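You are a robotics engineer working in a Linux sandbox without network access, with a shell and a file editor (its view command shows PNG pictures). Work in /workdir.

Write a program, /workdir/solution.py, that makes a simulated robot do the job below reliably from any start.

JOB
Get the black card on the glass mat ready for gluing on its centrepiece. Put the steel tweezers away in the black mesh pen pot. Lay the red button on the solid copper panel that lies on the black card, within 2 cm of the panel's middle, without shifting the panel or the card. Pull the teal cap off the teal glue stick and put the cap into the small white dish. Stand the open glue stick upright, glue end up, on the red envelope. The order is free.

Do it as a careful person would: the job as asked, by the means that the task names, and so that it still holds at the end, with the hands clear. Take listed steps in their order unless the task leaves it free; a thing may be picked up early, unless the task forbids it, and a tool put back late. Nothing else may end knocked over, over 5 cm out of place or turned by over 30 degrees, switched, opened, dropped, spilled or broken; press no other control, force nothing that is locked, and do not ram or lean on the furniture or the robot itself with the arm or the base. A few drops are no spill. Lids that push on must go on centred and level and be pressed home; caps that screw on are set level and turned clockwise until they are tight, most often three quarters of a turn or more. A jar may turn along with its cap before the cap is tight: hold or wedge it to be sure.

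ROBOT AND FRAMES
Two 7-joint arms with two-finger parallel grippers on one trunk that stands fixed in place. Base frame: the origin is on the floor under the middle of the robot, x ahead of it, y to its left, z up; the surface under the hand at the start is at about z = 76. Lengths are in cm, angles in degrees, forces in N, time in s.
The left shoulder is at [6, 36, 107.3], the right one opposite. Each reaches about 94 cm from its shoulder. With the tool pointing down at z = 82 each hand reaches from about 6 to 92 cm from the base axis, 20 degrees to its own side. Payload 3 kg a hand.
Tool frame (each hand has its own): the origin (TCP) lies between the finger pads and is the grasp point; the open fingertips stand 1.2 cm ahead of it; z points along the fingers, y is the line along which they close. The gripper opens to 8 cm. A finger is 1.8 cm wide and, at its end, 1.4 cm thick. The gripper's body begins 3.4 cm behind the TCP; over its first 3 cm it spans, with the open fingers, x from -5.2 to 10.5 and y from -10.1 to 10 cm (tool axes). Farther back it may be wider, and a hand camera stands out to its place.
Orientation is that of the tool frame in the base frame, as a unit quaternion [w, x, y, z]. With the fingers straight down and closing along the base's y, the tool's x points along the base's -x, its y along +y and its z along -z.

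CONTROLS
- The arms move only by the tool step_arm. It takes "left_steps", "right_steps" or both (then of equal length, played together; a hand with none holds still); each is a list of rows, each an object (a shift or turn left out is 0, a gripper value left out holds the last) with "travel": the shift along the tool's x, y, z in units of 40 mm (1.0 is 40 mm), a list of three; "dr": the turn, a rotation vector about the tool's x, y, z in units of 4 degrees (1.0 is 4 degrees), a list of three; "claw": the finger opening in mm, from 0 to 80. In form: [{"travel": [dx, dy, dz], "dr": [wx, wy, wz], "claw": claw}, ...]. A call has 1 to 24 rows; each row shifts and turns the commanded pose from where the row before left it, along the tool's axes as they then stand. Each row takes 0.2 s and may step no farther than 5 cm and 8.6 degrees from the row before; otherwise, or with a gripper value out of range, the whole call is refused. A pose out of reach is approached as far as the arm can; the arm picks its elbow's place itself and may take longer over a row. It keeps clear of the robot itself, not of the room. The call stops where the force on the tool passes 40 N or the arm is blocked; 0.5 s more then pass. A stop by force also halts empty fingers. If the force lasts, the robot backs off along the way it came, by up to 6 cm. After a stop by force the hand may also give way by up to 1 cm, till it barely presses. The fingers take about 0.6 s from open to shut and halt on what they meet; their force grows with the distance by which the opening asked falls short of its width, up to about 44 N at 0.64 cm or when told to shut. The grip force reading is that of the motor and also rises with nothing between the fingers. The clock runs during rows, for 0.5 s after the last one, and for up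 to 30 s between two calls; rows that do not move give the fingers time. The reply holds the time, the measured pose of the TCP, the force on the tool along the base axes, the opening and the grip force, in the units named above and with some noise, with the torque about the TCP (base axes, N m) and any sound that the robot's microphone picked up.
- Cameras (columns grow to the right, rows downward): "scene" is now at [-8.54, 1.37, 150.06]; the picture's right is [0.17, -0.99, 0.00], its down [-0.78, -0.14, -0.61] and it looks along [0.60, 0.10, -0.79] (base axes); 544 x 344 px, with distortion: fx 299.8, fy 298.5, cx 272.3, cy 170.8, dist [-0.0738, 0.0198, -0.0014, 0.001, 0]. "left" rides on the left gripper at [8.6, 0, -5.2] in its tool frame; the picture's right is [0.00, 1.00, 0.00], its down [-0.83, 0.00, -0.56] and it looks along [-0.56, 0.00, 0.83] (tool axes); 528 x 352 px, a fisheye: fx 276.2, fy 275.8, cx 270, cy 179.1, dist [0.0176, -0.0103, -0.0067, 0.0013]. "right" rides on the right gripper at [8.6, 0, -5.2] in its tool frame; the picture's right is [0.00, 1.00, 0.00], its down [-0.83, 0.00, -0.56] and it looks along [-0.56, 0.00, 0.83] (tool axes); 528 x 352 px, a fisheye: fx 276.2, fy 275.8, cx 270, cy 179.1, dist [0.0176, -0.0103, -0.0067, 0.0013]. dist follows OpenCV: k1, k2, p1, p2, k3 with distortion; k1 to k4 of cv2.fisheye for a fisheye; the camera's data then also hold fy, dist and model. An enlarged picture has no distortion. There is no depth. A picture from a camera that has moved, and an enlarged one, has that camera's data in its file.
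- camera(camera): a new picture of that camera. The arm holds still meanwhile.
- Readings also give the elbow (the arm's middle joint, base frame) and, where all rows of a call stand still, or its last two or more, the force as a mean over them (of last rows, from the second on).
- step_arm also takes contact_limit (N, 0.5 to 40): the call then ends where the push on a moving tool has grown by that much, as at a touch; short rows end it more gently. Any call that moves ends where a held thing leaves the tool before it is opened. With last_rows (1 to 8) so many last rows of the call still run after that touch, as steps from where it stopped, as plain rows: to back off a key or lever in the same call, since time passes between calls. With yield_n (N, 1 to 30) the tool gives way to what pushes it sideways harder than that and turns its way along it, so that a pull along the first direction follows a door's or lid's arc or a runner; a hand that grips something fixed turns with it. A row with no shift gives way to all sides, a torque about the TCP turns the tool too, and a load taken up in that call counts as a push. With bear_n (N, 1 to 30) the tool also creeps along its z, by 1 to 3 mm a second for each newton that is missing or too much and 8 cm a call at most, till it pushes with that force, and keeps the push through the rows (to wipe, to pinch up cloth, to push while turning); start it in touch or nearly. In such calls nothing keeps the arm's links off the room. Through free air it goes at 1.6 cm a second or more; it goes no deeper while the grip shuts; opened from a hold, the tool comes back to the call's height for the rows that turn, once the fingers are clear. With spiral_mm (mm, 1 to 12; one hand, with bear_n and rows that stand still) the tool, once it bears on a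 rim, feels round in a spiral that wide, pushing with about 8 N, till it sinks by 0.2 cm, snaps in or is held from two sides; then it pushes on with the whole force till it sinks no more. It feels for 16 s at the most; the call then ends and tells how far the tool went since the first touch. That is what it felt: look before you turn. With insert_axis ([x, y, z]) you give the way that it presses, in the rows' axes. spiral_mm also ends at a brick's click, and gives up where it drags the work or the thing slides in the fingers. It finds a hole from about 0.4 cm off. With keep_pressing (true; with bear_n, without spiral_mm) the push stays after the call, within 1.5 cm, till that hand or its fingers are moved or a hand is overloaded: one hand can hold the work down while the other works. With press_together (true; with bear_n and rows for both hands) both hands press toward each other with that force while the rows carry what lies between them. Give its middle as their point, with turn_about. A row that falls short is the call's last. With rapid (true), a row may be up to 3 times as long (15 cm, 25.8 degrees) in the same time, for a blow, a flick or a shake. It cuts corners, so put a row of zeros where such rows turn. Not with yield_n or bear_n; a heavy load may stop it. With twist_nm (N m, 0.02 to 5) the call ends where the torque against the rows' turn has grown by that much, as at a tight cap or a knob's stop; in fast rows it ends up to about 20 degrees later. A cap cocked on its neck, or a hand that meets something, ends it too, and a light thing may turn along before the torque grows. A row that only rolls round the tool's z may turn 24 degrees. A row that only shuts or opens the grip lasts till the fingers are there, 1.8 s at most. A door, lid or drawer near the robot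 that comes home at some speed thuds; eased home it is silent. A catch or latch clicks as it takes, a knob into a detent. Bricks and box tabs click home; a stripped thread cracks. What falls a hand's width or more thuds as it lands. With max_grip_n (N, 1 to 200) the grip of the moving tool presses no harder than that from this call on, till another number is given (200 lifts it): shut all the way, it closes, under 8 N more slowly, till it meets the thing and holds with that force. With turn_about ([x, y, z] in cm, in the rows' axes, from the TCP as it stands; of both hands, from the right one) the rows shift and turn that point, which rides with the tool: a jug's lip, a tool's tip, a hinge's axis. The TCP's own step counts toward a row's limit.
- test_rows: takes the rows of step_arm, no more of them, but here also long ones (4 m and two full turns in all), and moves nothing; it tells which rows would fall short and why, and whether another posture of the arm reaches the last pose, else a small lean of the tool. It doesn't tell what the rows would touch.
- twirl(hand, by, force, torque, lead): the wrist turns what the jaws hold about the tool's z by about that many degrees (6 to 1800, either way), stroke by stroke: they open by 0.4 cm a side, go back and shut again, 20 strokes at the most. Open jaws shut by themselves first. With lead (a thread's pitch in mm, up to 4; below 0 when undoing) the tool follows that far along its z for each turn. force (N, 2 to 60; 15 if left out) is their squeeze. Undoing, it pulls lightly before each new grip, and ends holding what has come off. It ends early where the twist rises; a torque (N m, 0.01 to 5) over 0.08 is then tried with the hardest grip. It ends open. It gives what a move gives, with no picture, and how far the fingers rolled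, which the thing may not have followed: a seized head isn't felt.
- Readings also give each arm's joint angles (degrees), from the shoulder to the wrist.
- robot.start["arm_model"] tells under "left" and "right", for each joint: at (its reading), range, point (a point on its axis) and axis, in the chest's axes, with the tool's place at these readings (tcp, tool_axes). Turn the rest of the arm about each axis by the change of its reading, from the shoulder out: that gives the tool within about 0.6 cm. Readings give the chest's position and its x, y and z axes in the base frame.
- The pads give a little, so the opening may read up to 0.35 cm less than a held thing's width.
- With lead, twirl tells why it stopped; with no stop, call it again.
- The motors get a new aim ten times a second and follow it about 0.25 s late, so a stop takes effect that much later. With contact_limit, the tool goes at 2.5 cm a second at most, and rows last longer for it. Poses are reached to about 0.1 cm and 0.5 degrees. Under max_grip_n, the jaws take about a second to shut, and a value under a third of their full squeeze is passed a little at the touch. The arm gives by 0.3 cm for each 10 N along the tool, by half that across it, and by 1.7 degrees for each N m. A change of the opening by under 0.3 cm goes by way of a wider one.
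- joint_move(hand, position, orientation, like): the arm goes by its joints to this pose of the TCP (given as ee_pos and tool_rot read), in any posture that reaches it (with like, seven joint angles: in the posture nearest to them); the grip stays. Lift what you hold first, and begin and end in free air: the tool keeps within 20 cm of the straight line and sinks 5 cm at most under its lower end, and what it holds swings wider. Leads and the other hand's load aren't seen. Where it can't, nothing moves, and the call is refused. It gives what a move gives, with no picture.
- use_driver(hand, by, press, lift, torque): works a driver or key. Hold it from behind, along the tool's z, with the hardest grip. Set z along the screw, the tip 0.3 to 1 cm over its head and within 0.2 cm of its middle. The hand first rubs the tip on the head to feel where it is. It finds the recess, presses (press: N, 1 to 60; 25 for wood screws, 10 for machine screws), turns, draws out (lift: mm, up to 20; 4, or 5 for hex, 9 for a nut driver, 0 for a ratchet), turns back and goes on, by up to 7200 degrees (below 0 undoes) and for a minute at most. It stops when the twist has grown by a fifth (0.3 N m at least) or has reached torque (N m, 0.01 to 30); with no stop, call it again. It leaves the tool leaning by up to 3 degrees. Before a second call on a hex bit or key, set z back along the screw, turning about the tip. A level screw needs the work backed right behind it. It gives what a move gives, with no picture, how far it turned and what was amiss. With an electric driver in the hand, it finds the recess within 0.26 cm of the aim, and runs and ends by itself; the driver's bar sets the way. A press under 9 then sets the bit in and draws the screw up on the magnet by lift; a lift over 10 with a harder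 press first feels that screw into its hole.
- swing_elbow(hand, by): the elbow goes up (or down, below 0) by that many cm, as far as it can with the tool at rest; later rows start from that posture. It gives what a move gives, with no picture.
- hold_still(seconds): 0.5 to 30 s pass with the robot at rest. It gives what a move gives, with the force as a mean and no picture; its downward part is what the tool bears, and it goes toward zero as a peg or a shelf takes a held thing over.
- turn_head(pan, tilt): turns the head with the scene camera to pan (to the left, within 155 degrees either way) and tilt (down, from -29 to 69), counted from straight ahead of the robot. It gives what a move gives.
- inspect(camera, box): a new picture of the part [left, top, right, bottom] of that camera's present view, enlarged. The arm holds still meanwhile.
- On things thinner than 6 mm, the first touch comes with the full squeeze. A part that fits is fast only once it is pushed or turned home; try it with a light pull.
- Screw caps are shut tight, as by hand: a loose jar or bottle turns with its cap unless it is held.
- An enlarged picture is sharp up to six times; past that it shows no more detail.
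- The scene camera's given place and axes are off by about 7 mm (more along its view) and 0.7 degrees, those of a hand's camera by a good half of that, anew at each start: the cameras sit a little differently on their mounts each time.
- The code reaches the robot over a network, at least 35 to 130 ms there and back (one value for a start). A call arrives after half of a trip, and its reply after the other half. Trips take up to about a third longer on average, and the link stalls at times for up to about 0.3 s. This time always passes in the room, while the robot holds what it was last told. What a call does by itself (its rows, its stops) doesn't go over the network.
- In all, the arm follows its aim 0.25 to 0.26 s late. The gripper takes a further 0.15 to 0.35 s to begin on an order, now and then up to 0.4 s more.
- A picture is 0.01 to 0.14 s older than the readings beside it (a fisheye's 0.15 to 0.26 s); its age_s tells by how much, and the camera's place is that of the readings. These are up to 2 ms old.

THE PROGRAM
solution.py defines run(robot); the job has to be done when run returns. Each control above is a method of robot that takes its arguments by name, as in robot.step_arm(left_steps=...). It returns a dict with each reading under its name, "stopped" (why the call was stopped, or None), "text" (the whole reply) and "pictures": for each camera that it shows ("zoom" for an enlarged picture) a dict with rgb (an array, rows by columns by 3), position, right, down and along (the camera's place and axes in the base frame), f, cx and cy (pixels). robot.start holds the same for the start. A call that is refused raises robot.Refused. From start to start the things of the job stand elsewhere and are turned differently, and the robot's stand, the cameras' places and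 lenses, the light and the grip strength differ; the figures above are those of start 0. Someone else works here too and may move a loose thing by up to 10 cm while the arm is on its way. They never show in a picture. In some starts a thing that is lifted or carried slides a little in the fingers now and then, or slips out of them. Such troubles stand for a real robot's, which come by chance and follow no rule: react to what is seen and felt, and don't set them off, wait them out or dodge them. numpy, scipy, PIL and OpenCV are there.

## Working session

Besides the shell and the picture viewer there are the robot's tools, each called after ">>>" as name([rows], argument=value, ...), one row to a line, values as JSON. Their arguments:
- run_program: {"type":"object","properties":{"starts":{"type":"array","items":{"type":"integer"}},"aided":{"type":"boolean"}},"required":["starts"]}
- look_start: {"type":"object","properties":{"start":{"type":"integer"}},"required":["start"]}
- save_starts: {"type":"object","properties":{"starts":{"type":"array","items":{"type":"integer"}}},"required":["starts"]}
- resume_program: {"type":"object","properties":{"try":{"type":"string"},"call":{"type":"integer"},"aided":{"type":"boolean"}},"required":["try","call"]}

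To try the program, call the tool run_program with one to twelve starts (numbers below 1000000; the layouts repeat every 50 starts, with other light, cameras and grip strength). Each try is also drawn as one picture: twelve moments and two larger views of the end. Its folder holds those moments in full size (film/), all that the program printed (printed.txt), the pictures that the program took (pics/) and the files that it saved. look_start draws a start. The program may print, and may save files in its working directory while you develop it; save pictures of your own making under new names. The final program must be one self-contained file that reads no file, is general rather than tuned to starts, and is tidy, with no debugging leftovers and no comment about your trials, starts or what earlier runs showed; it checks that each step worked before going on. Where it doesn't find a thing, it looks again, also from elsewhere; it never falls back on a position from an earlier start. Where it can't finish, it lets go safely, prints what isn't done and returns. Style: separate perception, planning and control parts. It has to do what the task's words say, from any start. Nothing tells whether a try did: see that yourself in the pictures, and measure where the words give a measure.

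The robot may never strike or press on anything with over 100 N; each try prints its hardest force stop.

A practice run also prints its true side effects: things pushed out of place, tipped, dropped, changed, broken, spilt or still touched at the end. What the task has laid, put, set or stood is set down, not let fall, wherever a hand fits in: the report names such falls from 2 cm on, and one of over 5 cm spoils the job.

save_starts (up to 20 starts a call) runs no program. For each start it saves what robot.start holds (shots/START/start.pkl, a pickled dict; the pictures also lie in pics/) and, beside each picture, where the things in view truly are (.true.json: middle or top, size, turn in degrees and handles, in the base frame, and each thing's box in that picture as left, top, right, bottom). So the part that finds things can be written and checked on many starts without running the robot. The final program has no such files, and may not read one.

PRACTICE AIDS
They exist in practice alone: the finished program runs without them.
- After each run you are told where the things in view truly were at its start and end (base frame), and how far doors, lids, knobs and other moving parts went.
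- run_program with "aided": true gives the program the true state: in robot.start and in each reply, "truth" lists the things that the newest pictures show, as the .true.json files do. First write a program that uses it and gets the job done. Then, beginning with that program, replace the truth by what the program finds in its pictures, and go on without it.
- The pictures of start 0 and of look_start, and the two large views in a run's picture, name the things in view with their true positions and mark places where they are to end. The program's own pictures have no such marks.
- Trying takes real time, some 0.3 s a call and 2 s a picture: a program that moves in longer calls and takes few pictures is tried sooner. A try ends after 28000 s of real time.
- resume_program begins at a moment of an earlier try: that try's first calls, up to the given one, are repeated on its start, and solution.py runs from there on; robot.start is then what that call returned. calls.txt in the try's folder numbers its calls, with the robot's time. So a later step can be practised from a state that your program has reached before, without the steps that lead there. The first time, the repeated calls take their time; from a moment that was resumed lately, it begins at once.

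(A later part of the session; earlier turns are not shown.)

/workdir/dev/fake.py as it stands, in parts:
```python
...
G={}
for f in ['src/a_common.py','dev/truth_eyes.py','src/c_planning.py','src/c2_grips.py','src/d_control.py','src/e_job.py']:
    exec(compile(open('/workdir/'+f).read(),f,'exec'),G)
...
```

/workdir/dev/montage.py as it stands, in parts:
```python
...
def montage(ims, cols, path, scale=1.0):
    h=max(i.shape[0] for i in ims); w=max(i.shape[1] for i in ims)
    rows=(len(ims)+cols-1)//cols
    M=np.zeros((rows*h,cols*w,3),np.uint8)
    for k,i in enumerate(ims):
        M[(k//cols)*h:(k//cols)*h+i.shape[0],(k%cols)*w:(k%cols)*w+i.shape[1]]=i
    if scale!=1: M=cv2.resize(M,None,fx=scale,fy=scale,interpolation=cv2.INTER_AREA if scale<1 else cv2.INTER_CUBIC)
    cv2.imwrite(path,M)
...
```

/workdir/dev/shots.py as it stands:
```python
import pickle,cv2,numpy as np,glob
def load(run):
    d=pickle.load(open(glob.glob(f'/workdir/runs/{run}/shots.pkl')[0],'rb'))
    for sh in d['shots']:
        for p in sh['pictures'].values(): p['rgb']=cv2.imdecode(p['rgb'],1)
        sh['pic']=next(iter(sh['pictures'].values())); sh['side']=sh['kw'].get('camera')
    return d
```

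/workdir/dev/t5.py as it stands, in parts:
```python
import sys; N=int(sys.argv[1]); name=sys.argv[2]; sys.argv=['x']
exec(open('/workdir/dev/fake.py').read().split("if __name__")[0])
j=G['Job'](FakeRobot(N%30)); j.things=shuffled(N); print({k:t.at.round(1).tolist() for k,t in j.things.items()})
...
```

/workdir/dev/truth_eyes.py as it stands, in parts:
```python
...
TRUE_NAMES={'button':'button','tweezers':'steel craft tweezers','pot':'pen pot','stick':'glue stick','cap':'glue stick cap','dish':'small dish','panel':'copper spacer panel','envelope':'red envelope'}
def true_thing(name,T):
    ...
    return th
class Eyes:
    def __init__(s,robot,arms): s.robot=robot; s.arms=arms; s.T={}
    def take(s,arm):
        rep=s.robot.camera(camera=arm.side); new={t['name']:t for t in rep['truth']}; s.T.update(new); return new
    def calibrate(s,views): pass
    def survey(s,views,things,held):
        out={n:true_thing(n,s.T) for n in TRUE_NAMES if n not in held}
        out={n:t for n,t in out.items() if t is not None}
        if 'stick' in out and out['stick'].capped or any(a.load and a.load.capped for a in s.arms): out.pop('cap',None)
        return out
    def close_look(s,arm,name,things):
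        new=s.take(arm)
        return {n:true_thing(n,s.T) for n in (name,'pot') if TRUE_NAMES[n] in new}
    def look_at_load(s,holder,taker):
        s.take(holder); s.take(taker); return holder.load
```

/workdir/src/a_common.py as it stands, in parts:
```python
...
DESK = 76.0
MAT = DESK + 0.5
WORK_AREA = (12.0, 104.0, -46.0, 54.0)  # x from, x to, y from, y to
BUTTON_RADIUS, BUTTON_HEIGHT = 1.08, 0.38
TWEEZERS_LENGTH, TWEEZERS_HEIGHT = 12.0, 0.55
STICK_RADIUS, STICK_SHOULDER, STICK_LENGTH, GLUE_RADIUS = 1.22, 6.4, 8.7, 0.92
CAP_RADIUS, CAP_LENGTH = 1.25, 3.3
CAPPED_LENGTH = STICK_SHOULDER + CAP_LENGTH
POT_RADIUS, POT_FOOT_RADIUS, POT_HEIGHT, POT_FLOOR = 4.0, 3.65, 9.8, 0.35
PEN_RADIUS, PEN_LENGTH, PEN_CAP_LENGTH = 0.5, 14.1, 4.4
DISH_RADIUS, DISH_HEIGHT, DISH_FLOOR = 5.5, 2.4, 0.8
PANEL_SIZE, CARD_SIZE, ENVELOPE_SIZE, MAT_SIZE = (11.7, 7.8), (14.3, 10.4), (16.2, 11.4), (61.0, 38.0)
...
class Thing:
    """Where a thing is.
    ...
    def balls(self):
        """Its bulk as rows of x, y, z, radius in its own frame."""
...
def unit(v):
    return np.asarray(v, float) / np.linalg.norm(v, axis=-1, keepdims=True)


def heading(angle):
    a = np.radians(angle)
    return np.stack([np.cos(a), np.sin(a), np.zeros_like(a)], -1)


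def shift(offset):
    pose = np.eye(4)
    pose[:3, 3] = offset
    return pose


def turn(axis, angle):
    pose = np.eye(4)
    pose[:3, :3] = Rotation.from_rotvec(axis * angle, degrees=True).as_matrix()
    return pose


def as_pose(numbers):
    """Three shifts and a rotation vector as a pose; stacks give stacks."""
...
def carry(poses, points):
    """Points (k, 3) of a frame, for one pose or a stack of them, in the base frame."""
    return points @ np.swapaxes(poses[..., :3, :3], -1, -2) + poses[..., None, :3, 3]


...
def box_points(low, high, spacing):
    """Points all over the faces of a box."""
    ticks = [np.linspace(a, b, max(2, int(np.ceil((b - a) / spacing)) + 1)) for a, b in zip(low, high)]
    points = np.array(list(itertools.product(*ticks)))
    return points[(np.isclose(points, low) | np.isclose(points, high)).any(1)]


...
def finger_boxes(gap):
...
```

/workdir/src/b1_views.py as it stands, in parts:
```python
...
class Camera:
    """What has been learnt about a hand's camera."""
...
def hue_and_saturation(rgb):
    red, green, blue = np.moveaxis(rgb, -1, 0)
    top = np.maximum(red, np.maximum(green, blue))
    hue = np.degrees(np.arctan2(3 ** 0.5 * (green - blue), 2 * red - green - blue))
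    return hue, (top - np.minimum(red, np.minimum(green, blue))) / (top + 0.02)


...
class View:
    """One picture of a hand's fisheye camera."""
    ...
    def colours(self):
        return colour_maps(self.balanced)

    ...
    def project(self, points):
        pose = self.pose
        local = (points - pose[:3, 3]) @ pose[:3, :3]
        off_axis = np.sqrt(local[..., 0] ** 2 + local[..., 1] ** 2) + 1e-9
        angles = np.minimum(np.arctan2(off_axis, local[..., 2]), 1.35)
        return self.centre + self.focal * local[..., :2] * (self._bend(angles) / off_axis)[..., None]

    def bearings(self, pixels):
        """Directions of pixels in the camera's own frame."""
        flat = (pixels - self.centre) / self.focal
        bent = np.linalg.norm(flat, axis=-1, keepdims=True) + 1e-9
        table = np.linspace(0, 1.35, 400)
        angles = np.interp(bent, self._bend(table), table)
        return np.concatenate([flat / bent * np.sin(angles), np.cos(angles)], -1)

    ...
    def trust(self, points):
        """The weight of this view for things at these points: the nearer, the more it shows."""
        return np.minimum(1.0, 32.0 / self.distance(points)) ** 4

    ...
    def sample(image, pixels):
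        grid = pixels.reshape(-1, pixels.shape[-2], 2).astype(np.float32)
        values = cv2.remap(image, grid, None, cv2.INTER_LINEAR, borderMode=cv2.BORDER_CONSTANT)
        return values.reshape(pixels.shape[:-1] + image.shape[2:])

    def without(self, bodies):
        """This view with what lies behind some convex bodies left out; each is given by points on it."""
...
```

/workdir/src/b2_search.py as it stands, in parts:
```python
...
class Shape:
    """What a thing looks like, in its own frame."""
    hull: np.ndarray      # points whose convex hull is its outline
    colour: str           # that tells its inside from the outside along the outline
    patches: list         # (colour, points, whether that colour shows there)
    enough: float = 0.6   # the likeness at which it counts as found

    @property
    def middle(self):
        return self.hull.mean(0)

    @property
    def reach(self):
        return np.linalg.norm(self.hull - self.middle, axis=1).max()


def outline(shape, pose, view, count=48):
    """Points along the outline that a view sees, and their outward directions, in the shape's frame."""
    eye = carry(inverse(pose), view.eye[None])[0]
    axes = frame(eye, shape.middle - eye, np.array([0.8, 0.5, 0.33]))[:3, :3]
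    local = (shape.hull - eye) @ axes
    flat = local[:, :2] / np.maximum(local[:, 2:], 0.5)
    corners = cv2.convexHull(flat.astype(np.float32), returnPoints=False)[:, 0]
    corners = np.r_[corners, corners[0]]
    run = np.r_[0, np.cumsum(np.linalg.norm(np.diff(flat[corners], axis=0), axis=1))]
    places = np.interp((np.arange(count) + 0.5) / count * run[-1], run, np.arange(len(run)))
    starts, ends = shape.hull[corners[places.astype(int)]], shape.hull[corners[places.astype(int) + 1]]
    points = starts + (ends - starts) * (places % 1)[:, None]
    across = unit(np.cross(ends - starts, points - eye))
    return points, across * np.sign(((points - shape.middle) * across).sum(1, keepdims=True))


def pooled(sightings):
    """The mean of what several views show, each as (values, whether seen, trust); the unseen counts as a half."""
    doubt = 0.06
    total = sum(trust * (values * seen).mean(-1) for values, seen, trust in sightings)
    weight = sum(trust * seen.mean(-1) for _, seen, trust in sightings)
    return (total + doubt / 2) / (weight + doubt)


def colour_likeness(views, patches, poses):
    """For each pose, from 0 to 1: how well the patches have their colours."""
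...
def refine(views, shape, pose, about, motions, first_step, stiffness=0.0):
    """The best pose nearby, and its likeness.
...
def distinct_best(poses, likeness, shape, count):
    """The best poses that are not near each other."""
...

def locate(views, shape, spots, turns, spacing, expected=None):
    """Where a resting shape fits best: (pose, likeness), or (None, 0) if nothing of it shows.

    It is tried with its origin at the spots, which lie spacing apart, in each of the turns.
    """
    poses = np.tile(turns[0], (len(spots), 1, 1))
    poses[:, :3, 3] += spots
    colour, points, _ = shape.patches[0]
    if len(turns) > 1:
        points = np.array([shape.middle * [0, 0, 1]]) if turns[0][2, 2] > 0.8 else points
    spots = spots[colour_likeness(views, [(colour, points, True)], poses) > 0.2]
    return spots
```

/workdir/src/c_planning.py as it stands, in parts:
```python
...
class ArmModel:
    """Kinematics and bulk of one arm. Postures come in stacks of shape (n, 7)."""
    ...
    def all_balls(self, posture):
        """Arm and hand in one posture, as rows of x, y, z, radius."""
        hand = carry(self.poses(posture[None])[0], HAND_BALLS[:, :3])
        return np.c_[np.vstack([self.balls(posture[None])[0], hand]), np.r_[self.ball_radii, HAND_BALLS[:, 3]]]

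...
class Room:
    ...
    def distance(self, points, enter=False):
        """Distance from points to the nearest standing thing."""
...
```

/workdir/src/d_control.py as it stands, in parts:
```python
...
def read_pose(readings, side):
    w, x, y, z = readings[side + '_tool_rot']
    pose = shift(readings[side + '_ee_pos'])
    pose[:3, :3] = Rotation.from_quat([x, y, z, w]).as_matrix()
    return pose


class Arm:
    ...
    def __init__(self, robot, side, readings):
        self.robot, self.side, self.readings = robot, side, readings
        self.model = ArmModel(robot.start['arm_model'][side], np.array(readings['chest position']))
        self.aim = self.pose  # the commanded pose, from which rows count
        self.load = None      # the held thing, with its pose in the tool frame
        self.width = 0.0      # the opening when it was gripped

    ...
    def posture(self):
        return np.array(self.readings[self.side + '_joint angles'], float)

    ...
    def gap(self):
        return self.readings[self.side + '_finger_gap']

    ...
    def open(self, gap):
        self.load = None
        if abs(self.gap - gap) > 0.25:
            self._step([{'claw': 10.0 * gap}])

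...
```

```bash
cd /workdir && python3 - <<'E'
p='src/b2_search.py'; s=open(p).read()
s=s[:s.index('def locate(')]
s=s.replace('''    patches: list         # (colour, points, whether that colour shows there)
    enough: float = 0.6   # the likeness at which it counts as found
''','''    patches: list         # (colour, points, whether that colour shows there)
    spacing: float        # of the places at which a search tries it
    yaws: range = (0,)    # in which a search tries it
    enough: float = 0.6   # the likeness at which it counts as found
    rest: np.ndarray = field(default_factory=lambda: np.eye(4))  # its pose on a surface; its first patch lies over the origin
''')
s+='''def locate(views, shape, area, level, expected=None):
    """Where a shape that rests within an area fits best: (pose, likeness), or (None, 0).

    level gives the height of the surface at points. Of two places that fit alike, the expected pose wins.
    """
    grid = level_grid(area, shape.spacing, DESK)
    grid[..., 2] = level(grid)
    colour, points, _ = shape.patches[0]
    keys = grid + Z * carry(shape.rest, points)[:, 2].mean()
    shown = pooled([(view.sample(view.colours[colour], pixels)[..., None], view.sample(view.open, pixels)[..., None], view.trust(keys))
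                    for view in views for pixels in [view.project(keys)]], prior=0.0)
    spots = grid[cv2.dilate(shown.astype(np.float32), np.ones((3, 3))) > 0.35]
    places = np.tile(np.eye(4), (len(spots), 1, 1))
    places[:, :3, 3] = spots
    starts = []
    if len(spots):
        poses = [places @ turn(Z, yaw) @ shape.rest for yaw in shape.yaws]
        likeness = [colour_likeness(views, shape.patches, stack) for stack in poses]
        starts = [(pose, 0.0) for pose in distinct_best(np.concatenate(poses), np.concatenate(likeness), shape, 5)]
    if expected is not None:
        starts.append((expected, 0.02))
    motions = np.array([[1, 0, 0, 0, 0, 0], [0, 1, 0, 0, 0, 0], [0, 0, 0, 0, 0, 70 / shape.reach]])[:2 + (len(shape.yaws) > 1)]
    fits = [refine(views, shape, pose, shift(carry(pose, shape.middle[None])[0]), motions, max(0.4, shape.spacing / 2)) + (bonus,)
            for pose, bonus in starts]
    return max(fits, key=lambda fit: fit[1] + fit[2], default=(None, 0.0))[:2]
'''
s=s.replace('''def pooled(sightings):
    """The mean of what several views show, each as (values, whether seen, trust); the unseen counts as a half."""''','''def pooled(sightings, prior=0.5):
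    """The mean of what several views show, each as (values, whether seen, trust); what none shows is the prior."""''').replace("(total + doubt / 2)","(total + doubt * prior)")
s=s.replace('''def outline(shape''','''def level_grid(area, spacing, height):
    x0, x1, y0, y1 = area
    return np.stack(np.broadcast_arrays(np.arange(x0, x1, spacing), np.arange(y0, y1, spacing)[:, None], height), -1).copy()


def outline(shape''')
open(p,'w').write(s)
E
cat > src/b3_shapes.py <<'E'


# ---- What the things look like --------------------------------------------------------

def rings(*circles, count=12):
    """Points on circles about the z axis, each given as (radius, height)."""
    return np.vstack([radius * heading(np.arange(count) * 360 / count) + height * Z for radius, height in circles])


def turned_hull(*circles):
    return rings(*circles, count=40)


def border(size, outward, spacing=3.0):
    """Points all round a level rectangle, so far outside of it."""
    half = np.r_[np.divide(size, 2) + outward, 0]
    points = np.unique(box_points(-half, half + Z, spacing) * [1, 1, 0], axis=0)
    return points[np.isclose(np.abs(points), half)[:, :2].any(1)]


def rod(start, end, count):
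    return np.linspace(start, end, count)


def tweezers_shape():
    profile = ((-6.0, 0.08), (-1.8, 0.55), (0.5, 0.66), (3.0, 0.55), (5.4, 0.42), (5.8, 0.2))  # x, half width
    hull = np.array([[x, side * y, face * 0.2] for x, y in profile for side in (-1, 1) for face in (-1, 1)])
    body = np.vstack([rod((-5.0, 0, 0.1), (5.3, 0, 0.2), 12), rod((-1.5, 0.3, 0.2), (4.5, 0.25, 0.2), 4),
                      rod((-1.5, -0.3, 0.2), (4.5, -0.25, 0.2), 4)])
    around = np.array([[x, side * y, 0] for x, y in ((-7, 0.3), (-5.5, 0.8), (-4, 1.0), (-2, 1.4), (0, 1.5), (2, 1.5), (4, 1.3), (5.5, 1.2), (6.7, 0.3))
                       for side in (-1, 1)])
    return Shape(hull, 'steel', [('steel', body, True), ('steel', around, False)], 0.5, range(0, 360, 9),
                 rest=shift(TWEEZERS_HEIGHT / 2 * Z))


def stick_shape(capped):
    label = ('teal or label', rod(0.6 * Z, 5.6 * Z, 6), True)
    if capped:
        return Shape(turned_hull((STICK_RADIUS, 0), (CAP_RADIUS, CAPPED_LENGTH)), 'teal',
                     [('teal', rings((0.7, 7.0), (0.7, 9.3), count=6), True), label, ('teal', rings((2.3, 8.5)), False)], 0.5)
    return Shape(turned_hull((STICK_RADIUS, 0), (STICK_RADIUS, STICK_SHOULDER), (GLUE_RADIUS, STICK_LENGTH)), 'teal',
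                 [('teal', rings((1.05, 6.1)), True), ('white', rings((0.5, 8.4), count=6), True), label, ('teal', rings((2.3, 5.0)), False)], 0.4)


def lying(shape):
    """A round shape on its side."""
    key = shape.patches[0][1][:, 2].mean()
    return replace(shape, yaws=range(0, 360, 12), rest=shift((-key, 0, CAP_RADIUS)) @ turn(Y, 90))


SHAPES = {
    'mat': Shape(border(MAT_SIZE, 0, 100), 'grey', [('grey', border(MAT_SIZE, -2.0, 6), True), ('grey', border(MAT_SIZE, 2.0, 6), False)],
                 2.0, range(0, 180, 6)),
    'envelope': Shape(border(ENVELOPE_SIZE, 0, 100), 'red',
                      [('red', np.vstack([border(ENVELOPE_SIZE, -0.9), border(ENVELOPE_SIZE, -3.5)]), True),
                       ('red', border(ENVELOPE_SIZE, 0.9), False)], 1.2, range(0, 180, 10)),
    'panel': Shape(border(PANEL_SIZE, -0.1, 100), 'copper',
                   [('copper', np.vstack([border(PANEL_SIZE, -0.8), border(PANEL_SIZE, -2.2)]), True),
                    ('black', border(PANEL_SIZE, 0.65), True)], 0.8, range(0, 180, 10), rest=shift(0.1 * Z)),
    'dish': Shape(turned_hull((DISH_RADIUS, DISH_HEIGHT), (3.0, 0)), 'white',
                  [('white', rings((3.0, DISH_HEIGHT), (4.7, DISH_HEIGHT)), True), ('white', rings((6.4, DISH_HEIGHT), count=24), False)], 0.8),
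    'pot': Shape(turned_hull((POT_RADIUS, POT_HEIGHT), (POT_RADIUS, POT_HEIGHT - 0.4), (POT_FOOT_RADIUS, 0)), 'black',
                 [('black', rings((1.8, POT_FLOOR), (3.1, POT_FLOOR)), True), ('black', rings((3.85, POT_HEIGHT - 0.15), count=24), True),
                  ('black', rings((4.8, POT_HEIGHT - 0.15), count=24), False)], 0.4),
    'button': Shape(turned_hull((BUTTON_RADIUS, 0), (BUTTON_RADIUS, BUTTON_HEIGHT)), 'red',
                    [('red', rings((0.35, BUTTON_HEIGHT), (0.8, BUTTON_HEIGHT), count=8), True), ('red', rings((1.7, 0.1)), False)], 0.4),
    'tweezers': tweezers_shape(),
    'capped stick': stick_shape(True),
    'open stick': stick_shape(False),
    'cap': Shape(turned_hull((CAP_RADIUS, -CAP_LENGTH / 2), (CAP_RADIUS, CAP_LENGTH / 2)), 'teal',
                 [('teal', rings((0.7, -1.1), (0.7, 1.1), count=6), True), ('teal', rings((2.4, 0.5)), False)], 0.5, rest=shift(CAP_LENGTH / 2 * Z)),
}
E
cat > src/b4_calibration.py <<'E'


# ---- Calibration ----------------------------------------------------------------------

def hit_level(pose, bearings, level):
    """Where rays of a camera meet a level plane; rays that do not point down end far away."""
    rays = bearings @ pose[:3, :3].T
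    return pose[:3, 3] + rays * ((level - pose[2, 3]) / np.minimum(rays[..., 2], -0.01))[..., None]


def balance_colours(views, camera):
    """Sets the camera's gains so that the desk's wood has its known colour."""
    grid, wood = level_grid(WORK_AREA, 1.0, DESK), []
    for view in (view for view in views if view.camera is camera):
        pixels = view.project(grid)
        rgb = view.sample(view.rgb, pixels)[view.sample(view.open, pixels) > 0.99]
        hue, saturation = hue_and_saturation(rgb)
        wood.extend(rgb[(hue > 22) & (hue < 55) & (saturation > 0.24) & (saturation < 0.6)])
    if wood:
        colour = np.median(wood / np.sum(wood, 1, keepdims=True), 0)
        camera.gains = WOOD / colour


def desk_map(view, grid):
    """The fine detail of the view as seen from straight above, and where that is valid."""
    pixels = view.project(grid)
    grey = np.log(view.sample(view.rgb, pixels).mean(2) + 15)
    valid = (view.sample(view.open, pixels) > 0.99) & (view.distance(grid) < 1.8 * (view.eye[2] - DESK))
    return cv2.GaussianBlur(grey, (0, 0), 0.9) - cv2.GaussianBlur(grey, (0, 0), 4), valid.astype(np.uint8)


def matches(first, second, parts, reach):
    """Marks that two desk maps both show, some from each part: (row, column, shift from one map to the other)."""
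    half = 9
    both = cv2.erode(first[1] & second[1], np.ones((2 * half + 1,) * 2), borderValue=0)
    both[:half + reach], both[-half - reach:], both[:, :half + reach], both[:, -half - reach:] = 0, 0, 0, 0
    for part in parts:
        corners = cv2.goodFeaturesToTrack(first[0], 90, 0.002, 12, mask=both & part, blockSize=9)
        for column, row in ([] if corners is None else corners[:, 0].astype(int)):
            patch = first[0][row - half:row + half + 1, column - half:column + half + 1]
            window = second[0][row - half - reach:row + half + reach + 1, column - half - reach:column + half + reach + 1]
            likeness = cv2.matchTemplate(window, patch, cv2.TM_CCOEFF_NORMED)
            _, best, _, (u, v) = cv2.minMaxLoc(likeness)
            rivals = cv2.circle(likeness.copy(), (u, v), 3, -1, -1)
            if best > 0.6 and rivals.max() < best - 0.08 and 0 < u < 2 * reach and 0 < v < 2 * reach:
                peak = [(low - high) / (2 * (low + high - 2 * best))
                        for low, high in (likeness[v, [u - 1, u + 1]], likeness[[v - 1, v + 1], u])]
                yield row, column, (u - reach + peak[0], v - reach + peak[1], 0)


def align_mounts(views, cameras, level):
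    """Refines the cameras' mounts so that the views agree on the marks of desk and mat."""
    spacing = 0.14
    grid = level_grid(WORK_AREA, spacing, (DESK + MAT) / 2)
    levels = level(grid)
    parts = [(levels == height).astype(np.uint8) for height in (DESK, MAT)]
    numbers = np.zeros(6 * len(cameras))
    for reach in (14, 5):
        maps = {view: desk_map(view, grid) for view in views}
        sightings = []
        for a, b in itertools.combinations(views, 2):
            marks = list(matches(maps[a], maps[b], parts, reach))
            if len(marks) > 3:
                rows, columns, shifts = (np.array(column) for column in zip(*marks))
                in_a, in_b = grid[rows, columns], grid[rows, columns] + spacing * shifts
                sightings.append((a, a.bearings(a.project(in_a)), b, b.bearings(b.project(in_b)), levels[rows, columns]))

        def misfits(numbers):
            mounts = dict(zip(cameras, as_pose(numbers.reshape(-1, 6))))
            gaps = [hit_level(a.given @ mounts[a.camera], in_a, heights) - hit_level(b.given @ mounts[b.camera], in_b, heights)
                    for a, in_a, b, in_b, heights in sightings]
            return np.concatenate([gap[:, :2].ravel() for gap in gaps] + [0.1 * numbers])

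        for scale in (0.4, 0.08):
            numbers = least_squares(misfits, numbers, loss='cauchy', f_scale=scale).x
        for camera, mount in zip(cameras, as_pose(numbers.reshape(-1, 6))):
            camera.mount = mount
E
cat > src/b5_eyes.py <<'E'


# ---- Finding the things ---------------------------------------------------------------

BALL = unit([d for d in itertools.product((-1, 0, 1), repeat=3) if any(d)])


def ball_bodies(balls):
    return list(balls[:, None, :3] + balls[:, None, 3:] * BALL)


def hand_bodies(pose, gap):
    """The fingers with their links, and the front of the hand in slices, as convex bodies."""
    boxes = [((-2.1, y, -6.5), (2.1, y + 1.5, -3.5)) for y in np.arange(-10.5, 10, 1.5)] + finger_boxes(gap)
    boxes += [((-0.9, side * (gap / 2 + 1.6), -3.5), (0.9, side * (gap / 2 + 3.6), -2.0)) for side in (-1, 1)]
    return [carry(pose, np.array(list(itertools.product(*zip(low, high))))) for low, high in boxes]


def shape_of(thing):
    shape = SHAPES[thing.name if thing.name != 'stick' else 'capped stick' if thing.capped else 'open stick']
    return lying(shape) if thing.name in ('stick', 'cap') and not thing.upright else shape


def bodies_of(thing):
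    """The convex bodies that a thing hides."""
    pens = [(np.array(ends)[:, None] + (PEN_RADIUS + 0.2) * BALL).reshape(-1, 3) for ends in thing.pens]
    return [carry(thing.pose, shape_of(thing).hull)] + pens


class Eyes:
    """Takes pictures with the hands' cameras and finds the things in them."""

    def __init__(self, robot, arms):
        self.robot, self.arms = robot, arms
        self.cameras = {arm: Camera() for arm in arms}
        self.calibrated = False
        self.mat = None

    def take(self, arm):
        """A view without the robot itself in it."""
        time.sleep(0.3)  # a picture is older than the readings beside it
        view = View(self.robot.camera(camera=arm.side)['pictures'][arm.side], self.cameras[arm])
        bodies = hand_bodies(arm.pose, arm.gap)
        for other in self.arms:
            if other is not arm:
                bodies += hand_bodies(other.pose, other.gap) + ball_bodies(other.model.all_balls(other.posture))
        return view.without(bodies)

    def level(self, points):
        """The height of the desk, or of the mat, under points."""
        if self.mat is None:
            return np.full(points.shape[:-1], DESK)
        local = (points - self.mat[:3, 3]) @ self.mat[:3, :2]
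        return np.where((np.abs(local) < np.divide(MAT_SIZE, 2)).all(-1), MAT, DESK)

    def find_mat(self, views):
        self.mat, self.mat_likeness = locate(views, SHAPES['mat'], WORK_AREA, lambda points: MAT)

    def calibrate(self, views):
        if self.calibrated:
            return
        for camera in self.cameras.values():
            balance_colours(views, camera)
        self.find_mat(views)
        align_mounts(views, list(self.cameras.values()), self.level)
        self.find_mat(views)
        self.calibrated = True
E
cat > dev/pv.py <<'E'
# offline harness for perception
import sys,glob,time,pickle,os
sys.path.insert(0,'/workdir/dev')
from shots import load; from montage import montage
for f in ['src/a_common.py']+sorted(glob.glob('/workdir/src/b*.py'))+['src/c_planning.py','src/c2_grips.py','src/d_control.py']:
    exec(compile(open(os.path.join('/workdir',f)).read(),f,'exec'),globals())
exec(open('/workdir/dev/truth_eyes.py').read().split('class Eyes')[0])
time.sleep=lambda s:None
def runs(pat='0*'):
    return [os.path.basename(os.path.dirname(p)) for p in sorted(glob.glob(f'/workdir/runs/{pat}/shots.pkl')) if int(os.path.basename(os.path.dirname(p))[:3])>=9]
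class StubArm:
    def __init__(s,side,d): s.side=side; s.model=ArmModel(d['arm_model'][side],np.array(d['shots'][0]['state']['chest position']))
    def at(s,sh):
        st=sh['state']; s.pose=read_pose(st,s.side); s.gap=st[s.side+'_finger_gap']; s.posture=np.array(st[s.side+'_joint angles'],float)
        l=sh['loads'].get(s.side); s.load=Thing(l[0],l[1].copy(),l[2]) if l else None
    def held(s): return replace(s.load,pose=s.pose@s.load.pose)
class Replay:
    def __init__(s,run,cache=True):
        s.run=run; s.d=load(run); s.shots=s.d['shots']; s.arms={k:StubArm(k,s.d) for k in ('left','right')}; s.eyes=Eyes(s,list(s.arms.values())); s.queue=[]
        s.first=[i for i,_ in itertools.takewhile(lambda p: p[1]['stack'][-3]=='survey',enumerate(s.shots))]
        s.last=[i for i,_ in itertools.takewhile(lambda p: p[1]['stack'][-3]=='survey',reversed(list(enumerate(s.shots))))][::-1]
        p=f'runs/{run}/cal.pkl'
        if cache and os.path.exists(p):
            c,s.eyes.mat=pickle.load(open(p,'rb')); s.eyes.calibrated=True
            for k,(m,g) in c.items(): s.eyes.cameras[s.arms[k]].mount=m; s.eyes.cameras[s.arms[k]].gains=g
        else:
            s.eyes.calibrate([s.view(i) for i in s.first]); pickle.dump(({a.side:(c.mount,c.gains) for a,c in s.eyes.cameras.items()},s.eyes.mat),open(p,'wb'))
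    def camera(s,camera): sh=s.queue.pop(0); assert sh['side']==camera; return sh
    def goto(s,*idx):
        s.queue=[s.shots[i] for i in idx]
        for a in s.arms.values(): a.at(s.queue[0])
        return s.arms[s.queue[0]['side']]
    def view(s,i): return s.eyes.take(s.goto(i))
    def truth(s,idx):
        T={}
        for i in idx: T.update(s.shots[i]['truth'])
        return T
def rgb8(v): return np.clip(v.rgb*(0.5+0.5*v.open[...,None]),0,255).astype(np.uint8)[...,::-1].copy()
def draw(im,v,shape,pose,col=(0,255,0)):
    for p in v.project(carry(pose,outline(shape,pose,v)[0])):
        if np.abs(p).max()<2000: cv2.circle(im,(int(p[0]*8),int(p[1]*8)),6,col,-1,cv2.LINE_AA,3)
    return im
E
cat > dev/t11.py <<'E'
from pv import *
for r in runs():
    t0=time.time(); R=Replay(r,False); m=R.eyes.mat; p=true_thing('panel',R.truth(R.first))
    print(r,round(time.time()-t0,1),m[:3,3]-p.at,np.degrees(np.arctan2(m[1,0],m[0,0])).round(1),round(R.eyes.mat_likeness,2),[np.r_[c.mount[:3,3],Rotation.from_matrix(c.mount[:3,:3]).as_rotvec(degrees=True)] for c in R.eyes.cameras.values()][0])
ims=[]
for i in (3,4,14,17):
    v=R.view(i); c=v.colours
    ims+=[draw(rgb8(v),v,SHAPES['mat'],m),(255*np.dstack([c['teal']+c['yellow']*0,c['copper']*.6+c['yellow']+c['teal'],c['red']+c['copper']+c['yellow']]).clip(0,1)).astype(np.uint8),(255*np.dstack([c['black'],c['white'],c['steel']])).astype(np.uint8)]
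montage(ims,3,'view/a.png')
E
dev/py dev/t11.py
```

```text
009_start0 10.0 [10.36  0.06  0.  ] 89.9 0.84 [-0.16  0.22  0.06 -0.13  0.25  0.02]
009_start1 10.1 [10.36  0.25  0.  ] 89.9 0.82 [-0.12  0.14 -0.01 -0.23 -0.64 -0.16]
009_start2 9.2 [10.39  0.12  0.  ] 89.9 0.84 [ 0.28 -0.17  0.66 -0.08 -0.13 -0.06]
009_start3 8.6 [10.36  0.03  0.  ] 89.8 0.86 [ 0.29 -0.25 -0.24 -0.41 -0.18  0.23]
010_start10 11.2 [10.27  0.12  0.  ] 90.0 0.8 [ 0.    0.05  0.36 -0.55  0.05 -0.04]
010_start12 10.5 [10.36  0.09  0.  ] 90.1 0.86 [ 0.16  0.05 -0.19 -0.23  0.41 -0.37]
010_start14 9.0 [10.27  0.09  0.  ] 90.0 0.8 [ 0.16  0.12  0.97 -0.48  0.35 -0.02]
010_start18 9.9 [10.36  0.22  0.  ] 90.0 0.84 [ 0.36 -0.04 -0.94 -0.26 -0.17  0.02]
010_start21 11.7 [10.33  0.19  0.  ] 90.0 0.84 [ 0.26  0.26 -0.6   0.58  0.11  0.47]
010_start24 13.0 [10.33  0.12  0.  ] 90.1 0.85 [ 0.   -0.23 -0.   -0.35  0.48  0.16]
010_start28 9.5 [10.39  0.16  0.  ] 90.0 0.85 [-0.21  0.32 -0.39 -0.41 -0.06 -0.12]
010_start4 10.0 [10.33  0.03  0.  ] 90.0 0.85 [ 0.16  0.47 -0.68 -0.35 -0.26  0.13]
```

View /workdir/view/a.png

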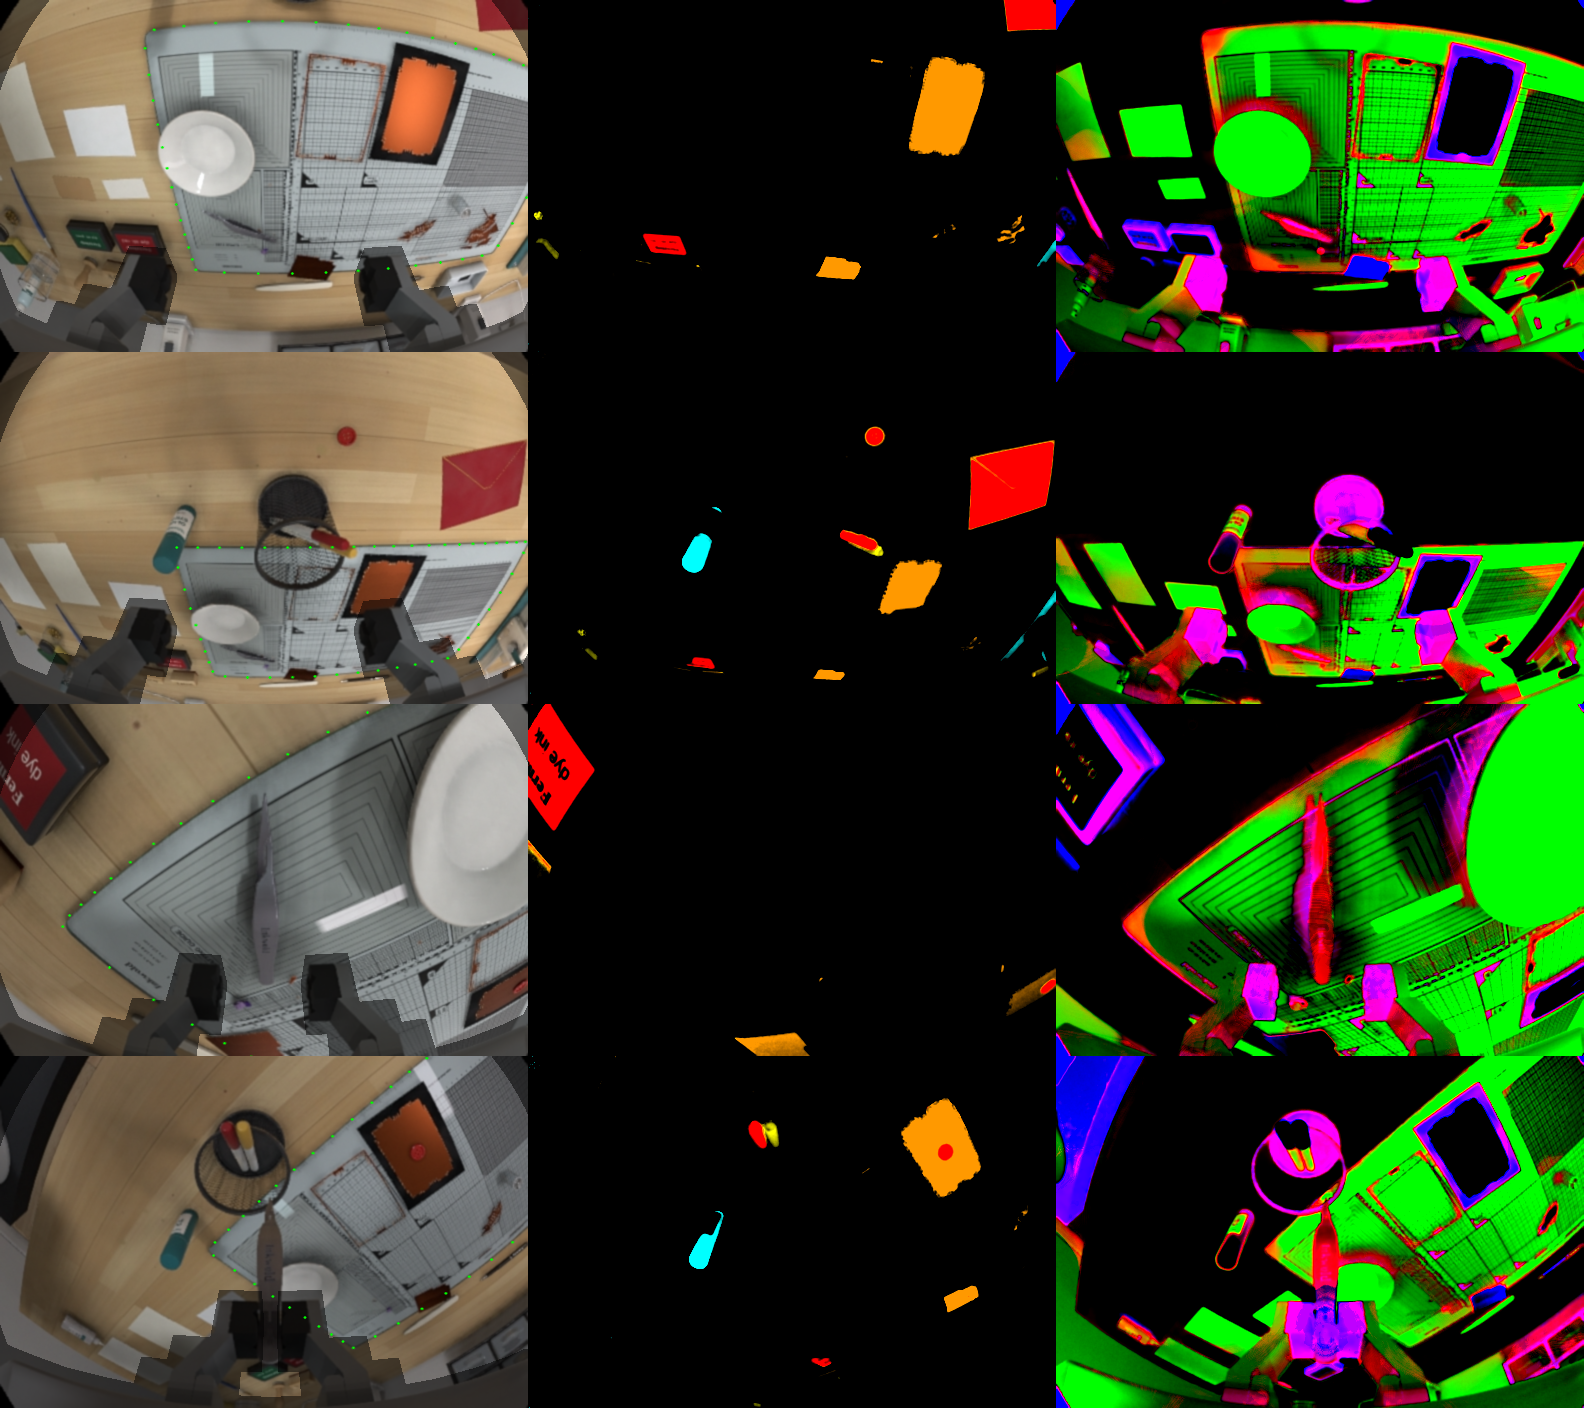

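```bash
cd /workdir && cat > dev/t12.py <<'E'
from pv import *
# detectors in surveys: error, likeness, best false likeness
names=sys.argv[1].split(','); 
def err(th,pose):
    e=pose[:3,3]-th.at; a=np.degrees(np.arctan2(pose[1,0],pose[0,0])-np.arctan2(th.pose[1,0],th.pose[0,0]))
    a=(a+180)%360-180 if th.name=='tweezers' else (a+90)%180-90 if th.name=='envelope' else 0
    return f'{np.hypot(*e[:2]):.2f}'+(f'/{a:.0f}' if a else '')
for r in runs(sys.argv[2] if len(sys.argv)>2 else '0*'):
    R=Replay(r)
    for idx in (R.first,R.last):
        V=[R.view(i) for i in idx]; [v.colours for v in V]; T=R.truth(idx); out=[]; t0=time.time()
        things={n:true_thing(n,T) for n in TRUE_NAMES}
        for n in names:
            th=things[n]
            if th is None or n=='cap' and things['stick'].capped or n=='tweezers' and th.at[2]>78: continue
            W=[v.without(sum([bodies_of(things[k]) for k in ('pot','stick') if k!=n and things[k] and not (n=='pot')],[])) for v in V]
            level=R.eyes.level if n!='cap' else (lambda p: np.full(p.shape[:-1],MAT+DISH_FLOOR))
            pose,l=locate(W,shape_of(th),WORK_AREA,level)
            W=[v.without(bodies_of(th) if n!='panel' else [th.at+border((15,15),0)]) for v in W]
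            fp,f=locate(W,shape_of(th),WORK_AREA,level)
            out.append(f'{n} {err(th,pose) if pose is not None else "-"} L{l:.2f} F{f:.2f}'+(f'@{fp[0,3]:.0f},{fp[1,3]:.0f}' if f>0.5 else ''))
        print(r[4:],' | '.join(out),f'{time.time()-t0:.0f}s',flush=True)
E
(dev/py dev/t12.py button,envelope,panel,dish > /tmp/o1 2>&1 &  dev/py dev/t12.py pot,stick,cap,tweezers > /tmp/o2 2>&1; wait); cat /tmp/o1 /tmp/o2
```

```text
start0 button 0.07 L0.74 F0.67@46,38 | envelope 0.13/0 L0.94 F0.46 | panel 0.05 L0.84 F0.00 | dish 0.05 L0.80 F0.50 5s
start0 button 0.05 L0.92 F0.67@46,38 | envelope 0.13/0 L0.93 F0.46 | panel 0.05 L0.85 F0.00 | dish 0.07 L0.78 F0.50 5s
start1 button 0.22 L0.87 F0.60@49,29 | envelope 0.11/0 L0.94 F0.50@91,-35 | panel 0.07 L0.85 F0.40 | dish 0.10 L0.81 F0.39 5s
start1 button 0.07 L0.87 F0.59@49,29 | envelope 0.11/-0 L0.94 F0.50@91,-35 | panel 0.11 L0.84 F0.40 | dish 0.15 L0.79 F0.40 6s
start2 button 0.16 L0.75 F0.60@33,18 | envelope 0.19/0 L0.92 F0.46 | panel 0.07 L0.85 F0.00 | dish 0.05 L0.82 F0.51@51,-38 5s
start2 button 0.07 L0.92 F0.61@76,-28 | envelope 0.14/0 L0.91 F0.46 | panel 0.07 L0.85 F0.00 | dish 0.10 L0.80 F0.50@51,-38 5s
start3 button 0.05 L0.62 F0.60@47,28 | envelope 0.06/-1 L0.93 F0.48 | panel 0.20 L0.85 F0.00 | dish 0.07 L0.79 F0.52@53,-43 5s
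start3 button 0.10 L0.86 F0.60@47,28 | envelope 0.06/-0 L0.91 F0.48 | panel 0.11 L0.85 F0.00 | dish 0.11 L0.78 F0.52@53,-43 6s
start10 button 0.07 L0.83 F0.58@38,25 | envelope 0.12/0 L0.92 F0.48 | panel 0.11 L0.88 F0.00 | dish 0.11 L0.82 F0.49 6s
start10 button 0.11 L0.91 F0.58@38,25 | envelope 0.12/0 L0.92 F0.48 | panel 0.07 L0.86 F0.00 | dish 0.11 L0.79 F0.49 5s
start12 button 0.27 L0.74 F0.57@32,12 | envelope 0.11/0 L0.91 F0.45 | panel 0.07 L0.85 F0.00 | dish 0.14 L0.81 F0.51@49,-43 6s
start12 button 0.27 L0.74 F0.57@32,12 | envelope 0.11/0 L0.91 F0.45 | panel 0.07 L0.85 F0.00 | dish 0.14 L0.81 F0.51@49,-43 7s
start14 button 0.07 L0.86 F0.57@32,18 | envelope 0.10/0 L0.92 F0.48 | panel 0.16 L0.87 F0.00 | dish 0.14 L0.77 F0.50@68,-43 7s
start14 button 0.16 L0.87 F0.57@32,18 | envelope 0.02/0 L0.90 F0.48 | panel 0.07 L0.85 F0.00 | dish 0.11 L0.71 F0.50@68,-43 6s
start18 button 0.16 L0.78 F0.62@75,-28 | envelope 0.13/-0 L0.90 F0.45 | panel 0.00 L0.87 F0.00 | dish 0.07 L0.84 F0.50 6s
start18 button 0.07 L0.92 F0.62@76,-28 | envelope 0.13/0 L0.90 F0.45 | panel 0.05 L0.87 F0.00 | dish 0.07 L0.81 F0.50@49,-38 7s
start21 button 0.16 L0.74 F0.61@76,-33 | envelope 0.16/-0 L0.90 F0.46 | panel 0.07 L0.84 F0.00 | dish 0.11 L0.86 F0.52@51,-43 7s
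start21  0s
start24 button 0.10 L0.86 F0.58@76,-23 | envelope 0.06/1 L0.91 F0.44 | panel 0.05 L0.87 F0.00 | dish 0.10 L0.82 F0.47 7s
start24 button 0.05 L0.89 F0.58@76,-23 | envelope 0.06/1 L0.91 F0.45 | panel 0.00 L0.85 F0.00 | dish 0.11 L0.77 F0.47 7s
start28 button 0.05 L0.74 F0.56@39,8 | envelope 0.12/-0 L0.92 F0.44 | panel 0.07 L0.87 F0.00 | dish 0.11 L0.84 F0.46 7s
start28 button 0.14 L0.93 F0.57@78,-17 | envelope 0.14/0 L0.90 F0.44 | panel 0.11 L0.86 F0.00 | dish 0.14 L0.82 F0.46 7s
start4 button 0.11 L0.83 F0.59@46,17 | envelope 0.10/0 L0.91 F0.48 | panel 0.20 L0.84 F0.00 | dish 0.16 L0.81 F0.51@53,-43 6s
start4 button 0.14 L0.87 F0.59@46,17 | envelope 0.10/0 L0.90 F0.48 | panel 0.07 L0.85 F0.00 | dish 0.20 L0.78 F0.52@53,-43 7s
start0 pot 0.30 L0.67 F0.54@17,-7 | stick 0.11 L0.56 F0.33 | tweezers 0.38/1 L0.70 F0.74@72,-44 21s
start0 pot 0.36 L0.66 F0.53@17,-7 | stick 0.28 L0.61 F0.47 | cap 0.18 L0.72 F0.00 3s
start1 pot 0.05 L0.69 F0.52@17,-7 | stick 0.10 L0.69 F0.31 | tweezers 32.51/-65 L0.70 F0.70@63,9 22s
start1 pot 0.11 L0.67 F0.52@17,-7 | stick 0.10 L0.58 F0.43 | cap 0.10 L0.77 F0.48 4s
start2 pot 0.18 L0.68 F0.49 | stick 0.10 L0.63 F0.33 | tweezers 56.56/-153 L0.71 F0.71@17,-23 22s
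start2 pot 0.10 L0.66 F0.51@15,-39 | stick 0.05 L0.59 F0.45 | cap 0.16 L0.74 F0.49 4s
start3 pot 0.32 L0.61 F0.48 | stick 0.05 L0.64 F0.35 | tweezers 0.26/1 L0.66 F0.67@57,5 22s
start3 pot 0.15 L0.63 F0.48 | stick 0.11 L0.58 F0.43 | cap 0.07 L0.73 F0.53@82,50 4s
start10 pot 0.07 L0.70 F0.37 | stick 0.10 L0.66 F0.32 | tweezers 32.64/-64 L0.68 F0.68@68,14 30s
start10 pot 0.00 L0.70 F0.37 | stick 0.16 L0.55 F0.38 | cap 0.20 L0.74 F0.46 5s
start12 pot 0.10 L0.65 F0.40 | stick 0.21 L0.65 F0.41 | tweezers 0.41/1 L0.68 F0.69@53,14 24s
start12 pot 0.10 L0.65 F0.40 | stick 0.21 L0.65 F0.41 | tweezers 0.41/1 L0.68 F0.69@53,14 23s
start14 pot 0.05 L0.65 F0.42 | stick 0.14 L0.64 F0.30 | tweezers 32.58/-64 L0.68 F0.68@68,14 20s
start14 pot 0.05 L0.64 F0.41 | stick 0.11 L0.59 F0.39 | cap 0.11 L0.72 F0.45 4s
start18 pot 0.27 L0.75 F0.52@15,-39 | stick 0.05 L0.66 F0.34 | tweezers 0.34/1 L0.70 F0.70@53,19 21s
start18 pot 0.21 L0.73 F0.53@15,-39 | stick 0.18 L0.59 F0.46 | cap 0.07 L0.75 F0.50 3s
start21 pot 0.11 L0.69 F0.38 | stick 0.15 L0.67 F0.41 | tweezers 30.90/-60 L0.68 F0.69@52,5 23s
start21  0s
start24 pot 0.05 L0.71 F0.52@15,-40 | stick 0.11 L0.65 F0.31 | tweezers 41.49/-62 L0.80 F0.80@67,-43 23s
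start24 pot 0.05 L0.71 F0.52@14,-40 | stick 0.00 L0.58 F0.39 | cap 0.07 L0.73 F0.00 3s
start28 pot 0.07 L0.69 F0.45 | stick 0.10 L0.67 F0.31 | tweezers 41.32/-62 L0.81 F0.81@68,-43 26s
start28 pot 0.11 L0.70 F0.45 | stick 0.07 L0.58 F0.41 | cap 0.07 L0.75 F0.00 4s
start4 pot 0.18 L0.67 F0.46 | stick 0.10 L0.66 F0.46 | tweezers 25.57/-61 L0.68 F0.68@57,5 30s
start4 pot 0.07 L0.67 F0.48 | stick 0.00 L0.58 F0.40 | cap 0.27 L0.74 F0.53@82,50 5s
```

```bash
cd /workdir && cat > dev/t13.py <<'E'
from pv import *
S=[];ims=[]
for r in runs():
    R=Replay(r)
    for i,sh in enumerate(R.shots):
        T=sh['truth']
        if sh['loads']: continue
        t=true_thing('tweezers',T); b=true_thing('button',T); v=R.view(i)
        if t is not None and t.at[2]<77.5 and v.distance(t.at)<47:
            P=SHAPES['tweezers'].patches; a=v.project(carry(t.pose,P[0][1][3:])); o=v.project(carry(t.pose,P[1][1]*[1,1.6,1]))
            if v.sample(v.open,a).min()>.9:
                im=cv2.medianBlur(v.balanced,5); A=v.sample(im,a); O=np.median(v.sample(im,o)[v.sample(v.open,o)>.9],0); L=np.log(A/O)
                S.append([v.distance(t.at),*np.percentile(L[:,1],[20,80]),*np.percentile(L[:,0]-L[:,1],[20,80]),*np.percentile(L[:,2]-L[:,1],[20,80])])
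        if b is not None and v.distance(b.at)<45:
            a=v.project(carry(b.pose,SHAPES['button'].patches[0][1]))
            if v.sample(v.open,a).min()>.9 and v.sample(v.colours['red'],a).mean()<0.8:
                c=a.mean(0); rad=max(14,int(2.2*v.focal[0]/v.distance(b.at))); im=cv2.resize(cv2.getRectSubPix(rgb8(v),(2*rad,2*rad),tuple(c)),(130,130)); cv2.putText(im,f'{r[9:]}:{i} {v.distance(b.at):.0f}',(2,12),0,0.4,(255,0,0)); ims.append(im)
S=np.array(S); np.set_printoptions(precision=3)
for m in (S[:,0]<25,S[:,0]>25): print(m.sum()); print(np.percentile(S[m],[0,15,50,85,100],axis=0))
montage(ims,10,'view/a.png')
E
dev/py dev/t13.py
```

```text
24
[[11.618 -0.443 -0.332  0.023  0.065  0.026  0.05 ]
 [12.684 -0.426 -0.321  0.03   0.079  0.051  0.064]
 [16.209 -0.405 -0.279  0.047  0.084  0.062  0.072]
 [21.685 -0.368 -0.261  0.062  0.091  0.068  0.078]
 [22.451 -0.348 -0.194  0.07   0.096  0.07   0.083]]
20
[[35.181 -0.827 -0.57   0.013  0.036  0.014  0.056]
 [35.714 -0.773 -0.52   0.033  0.051  0.04   0.064]
 [39.314 -0.655 -0.443  0.044  0.064  0.056  0.071]
 [45.574 -0.559 -0.38   0.049  0.073  0.063  0.081]
 [46.672 -0.383 -0.171  0.054  0.078  0.069  0.084]]
```

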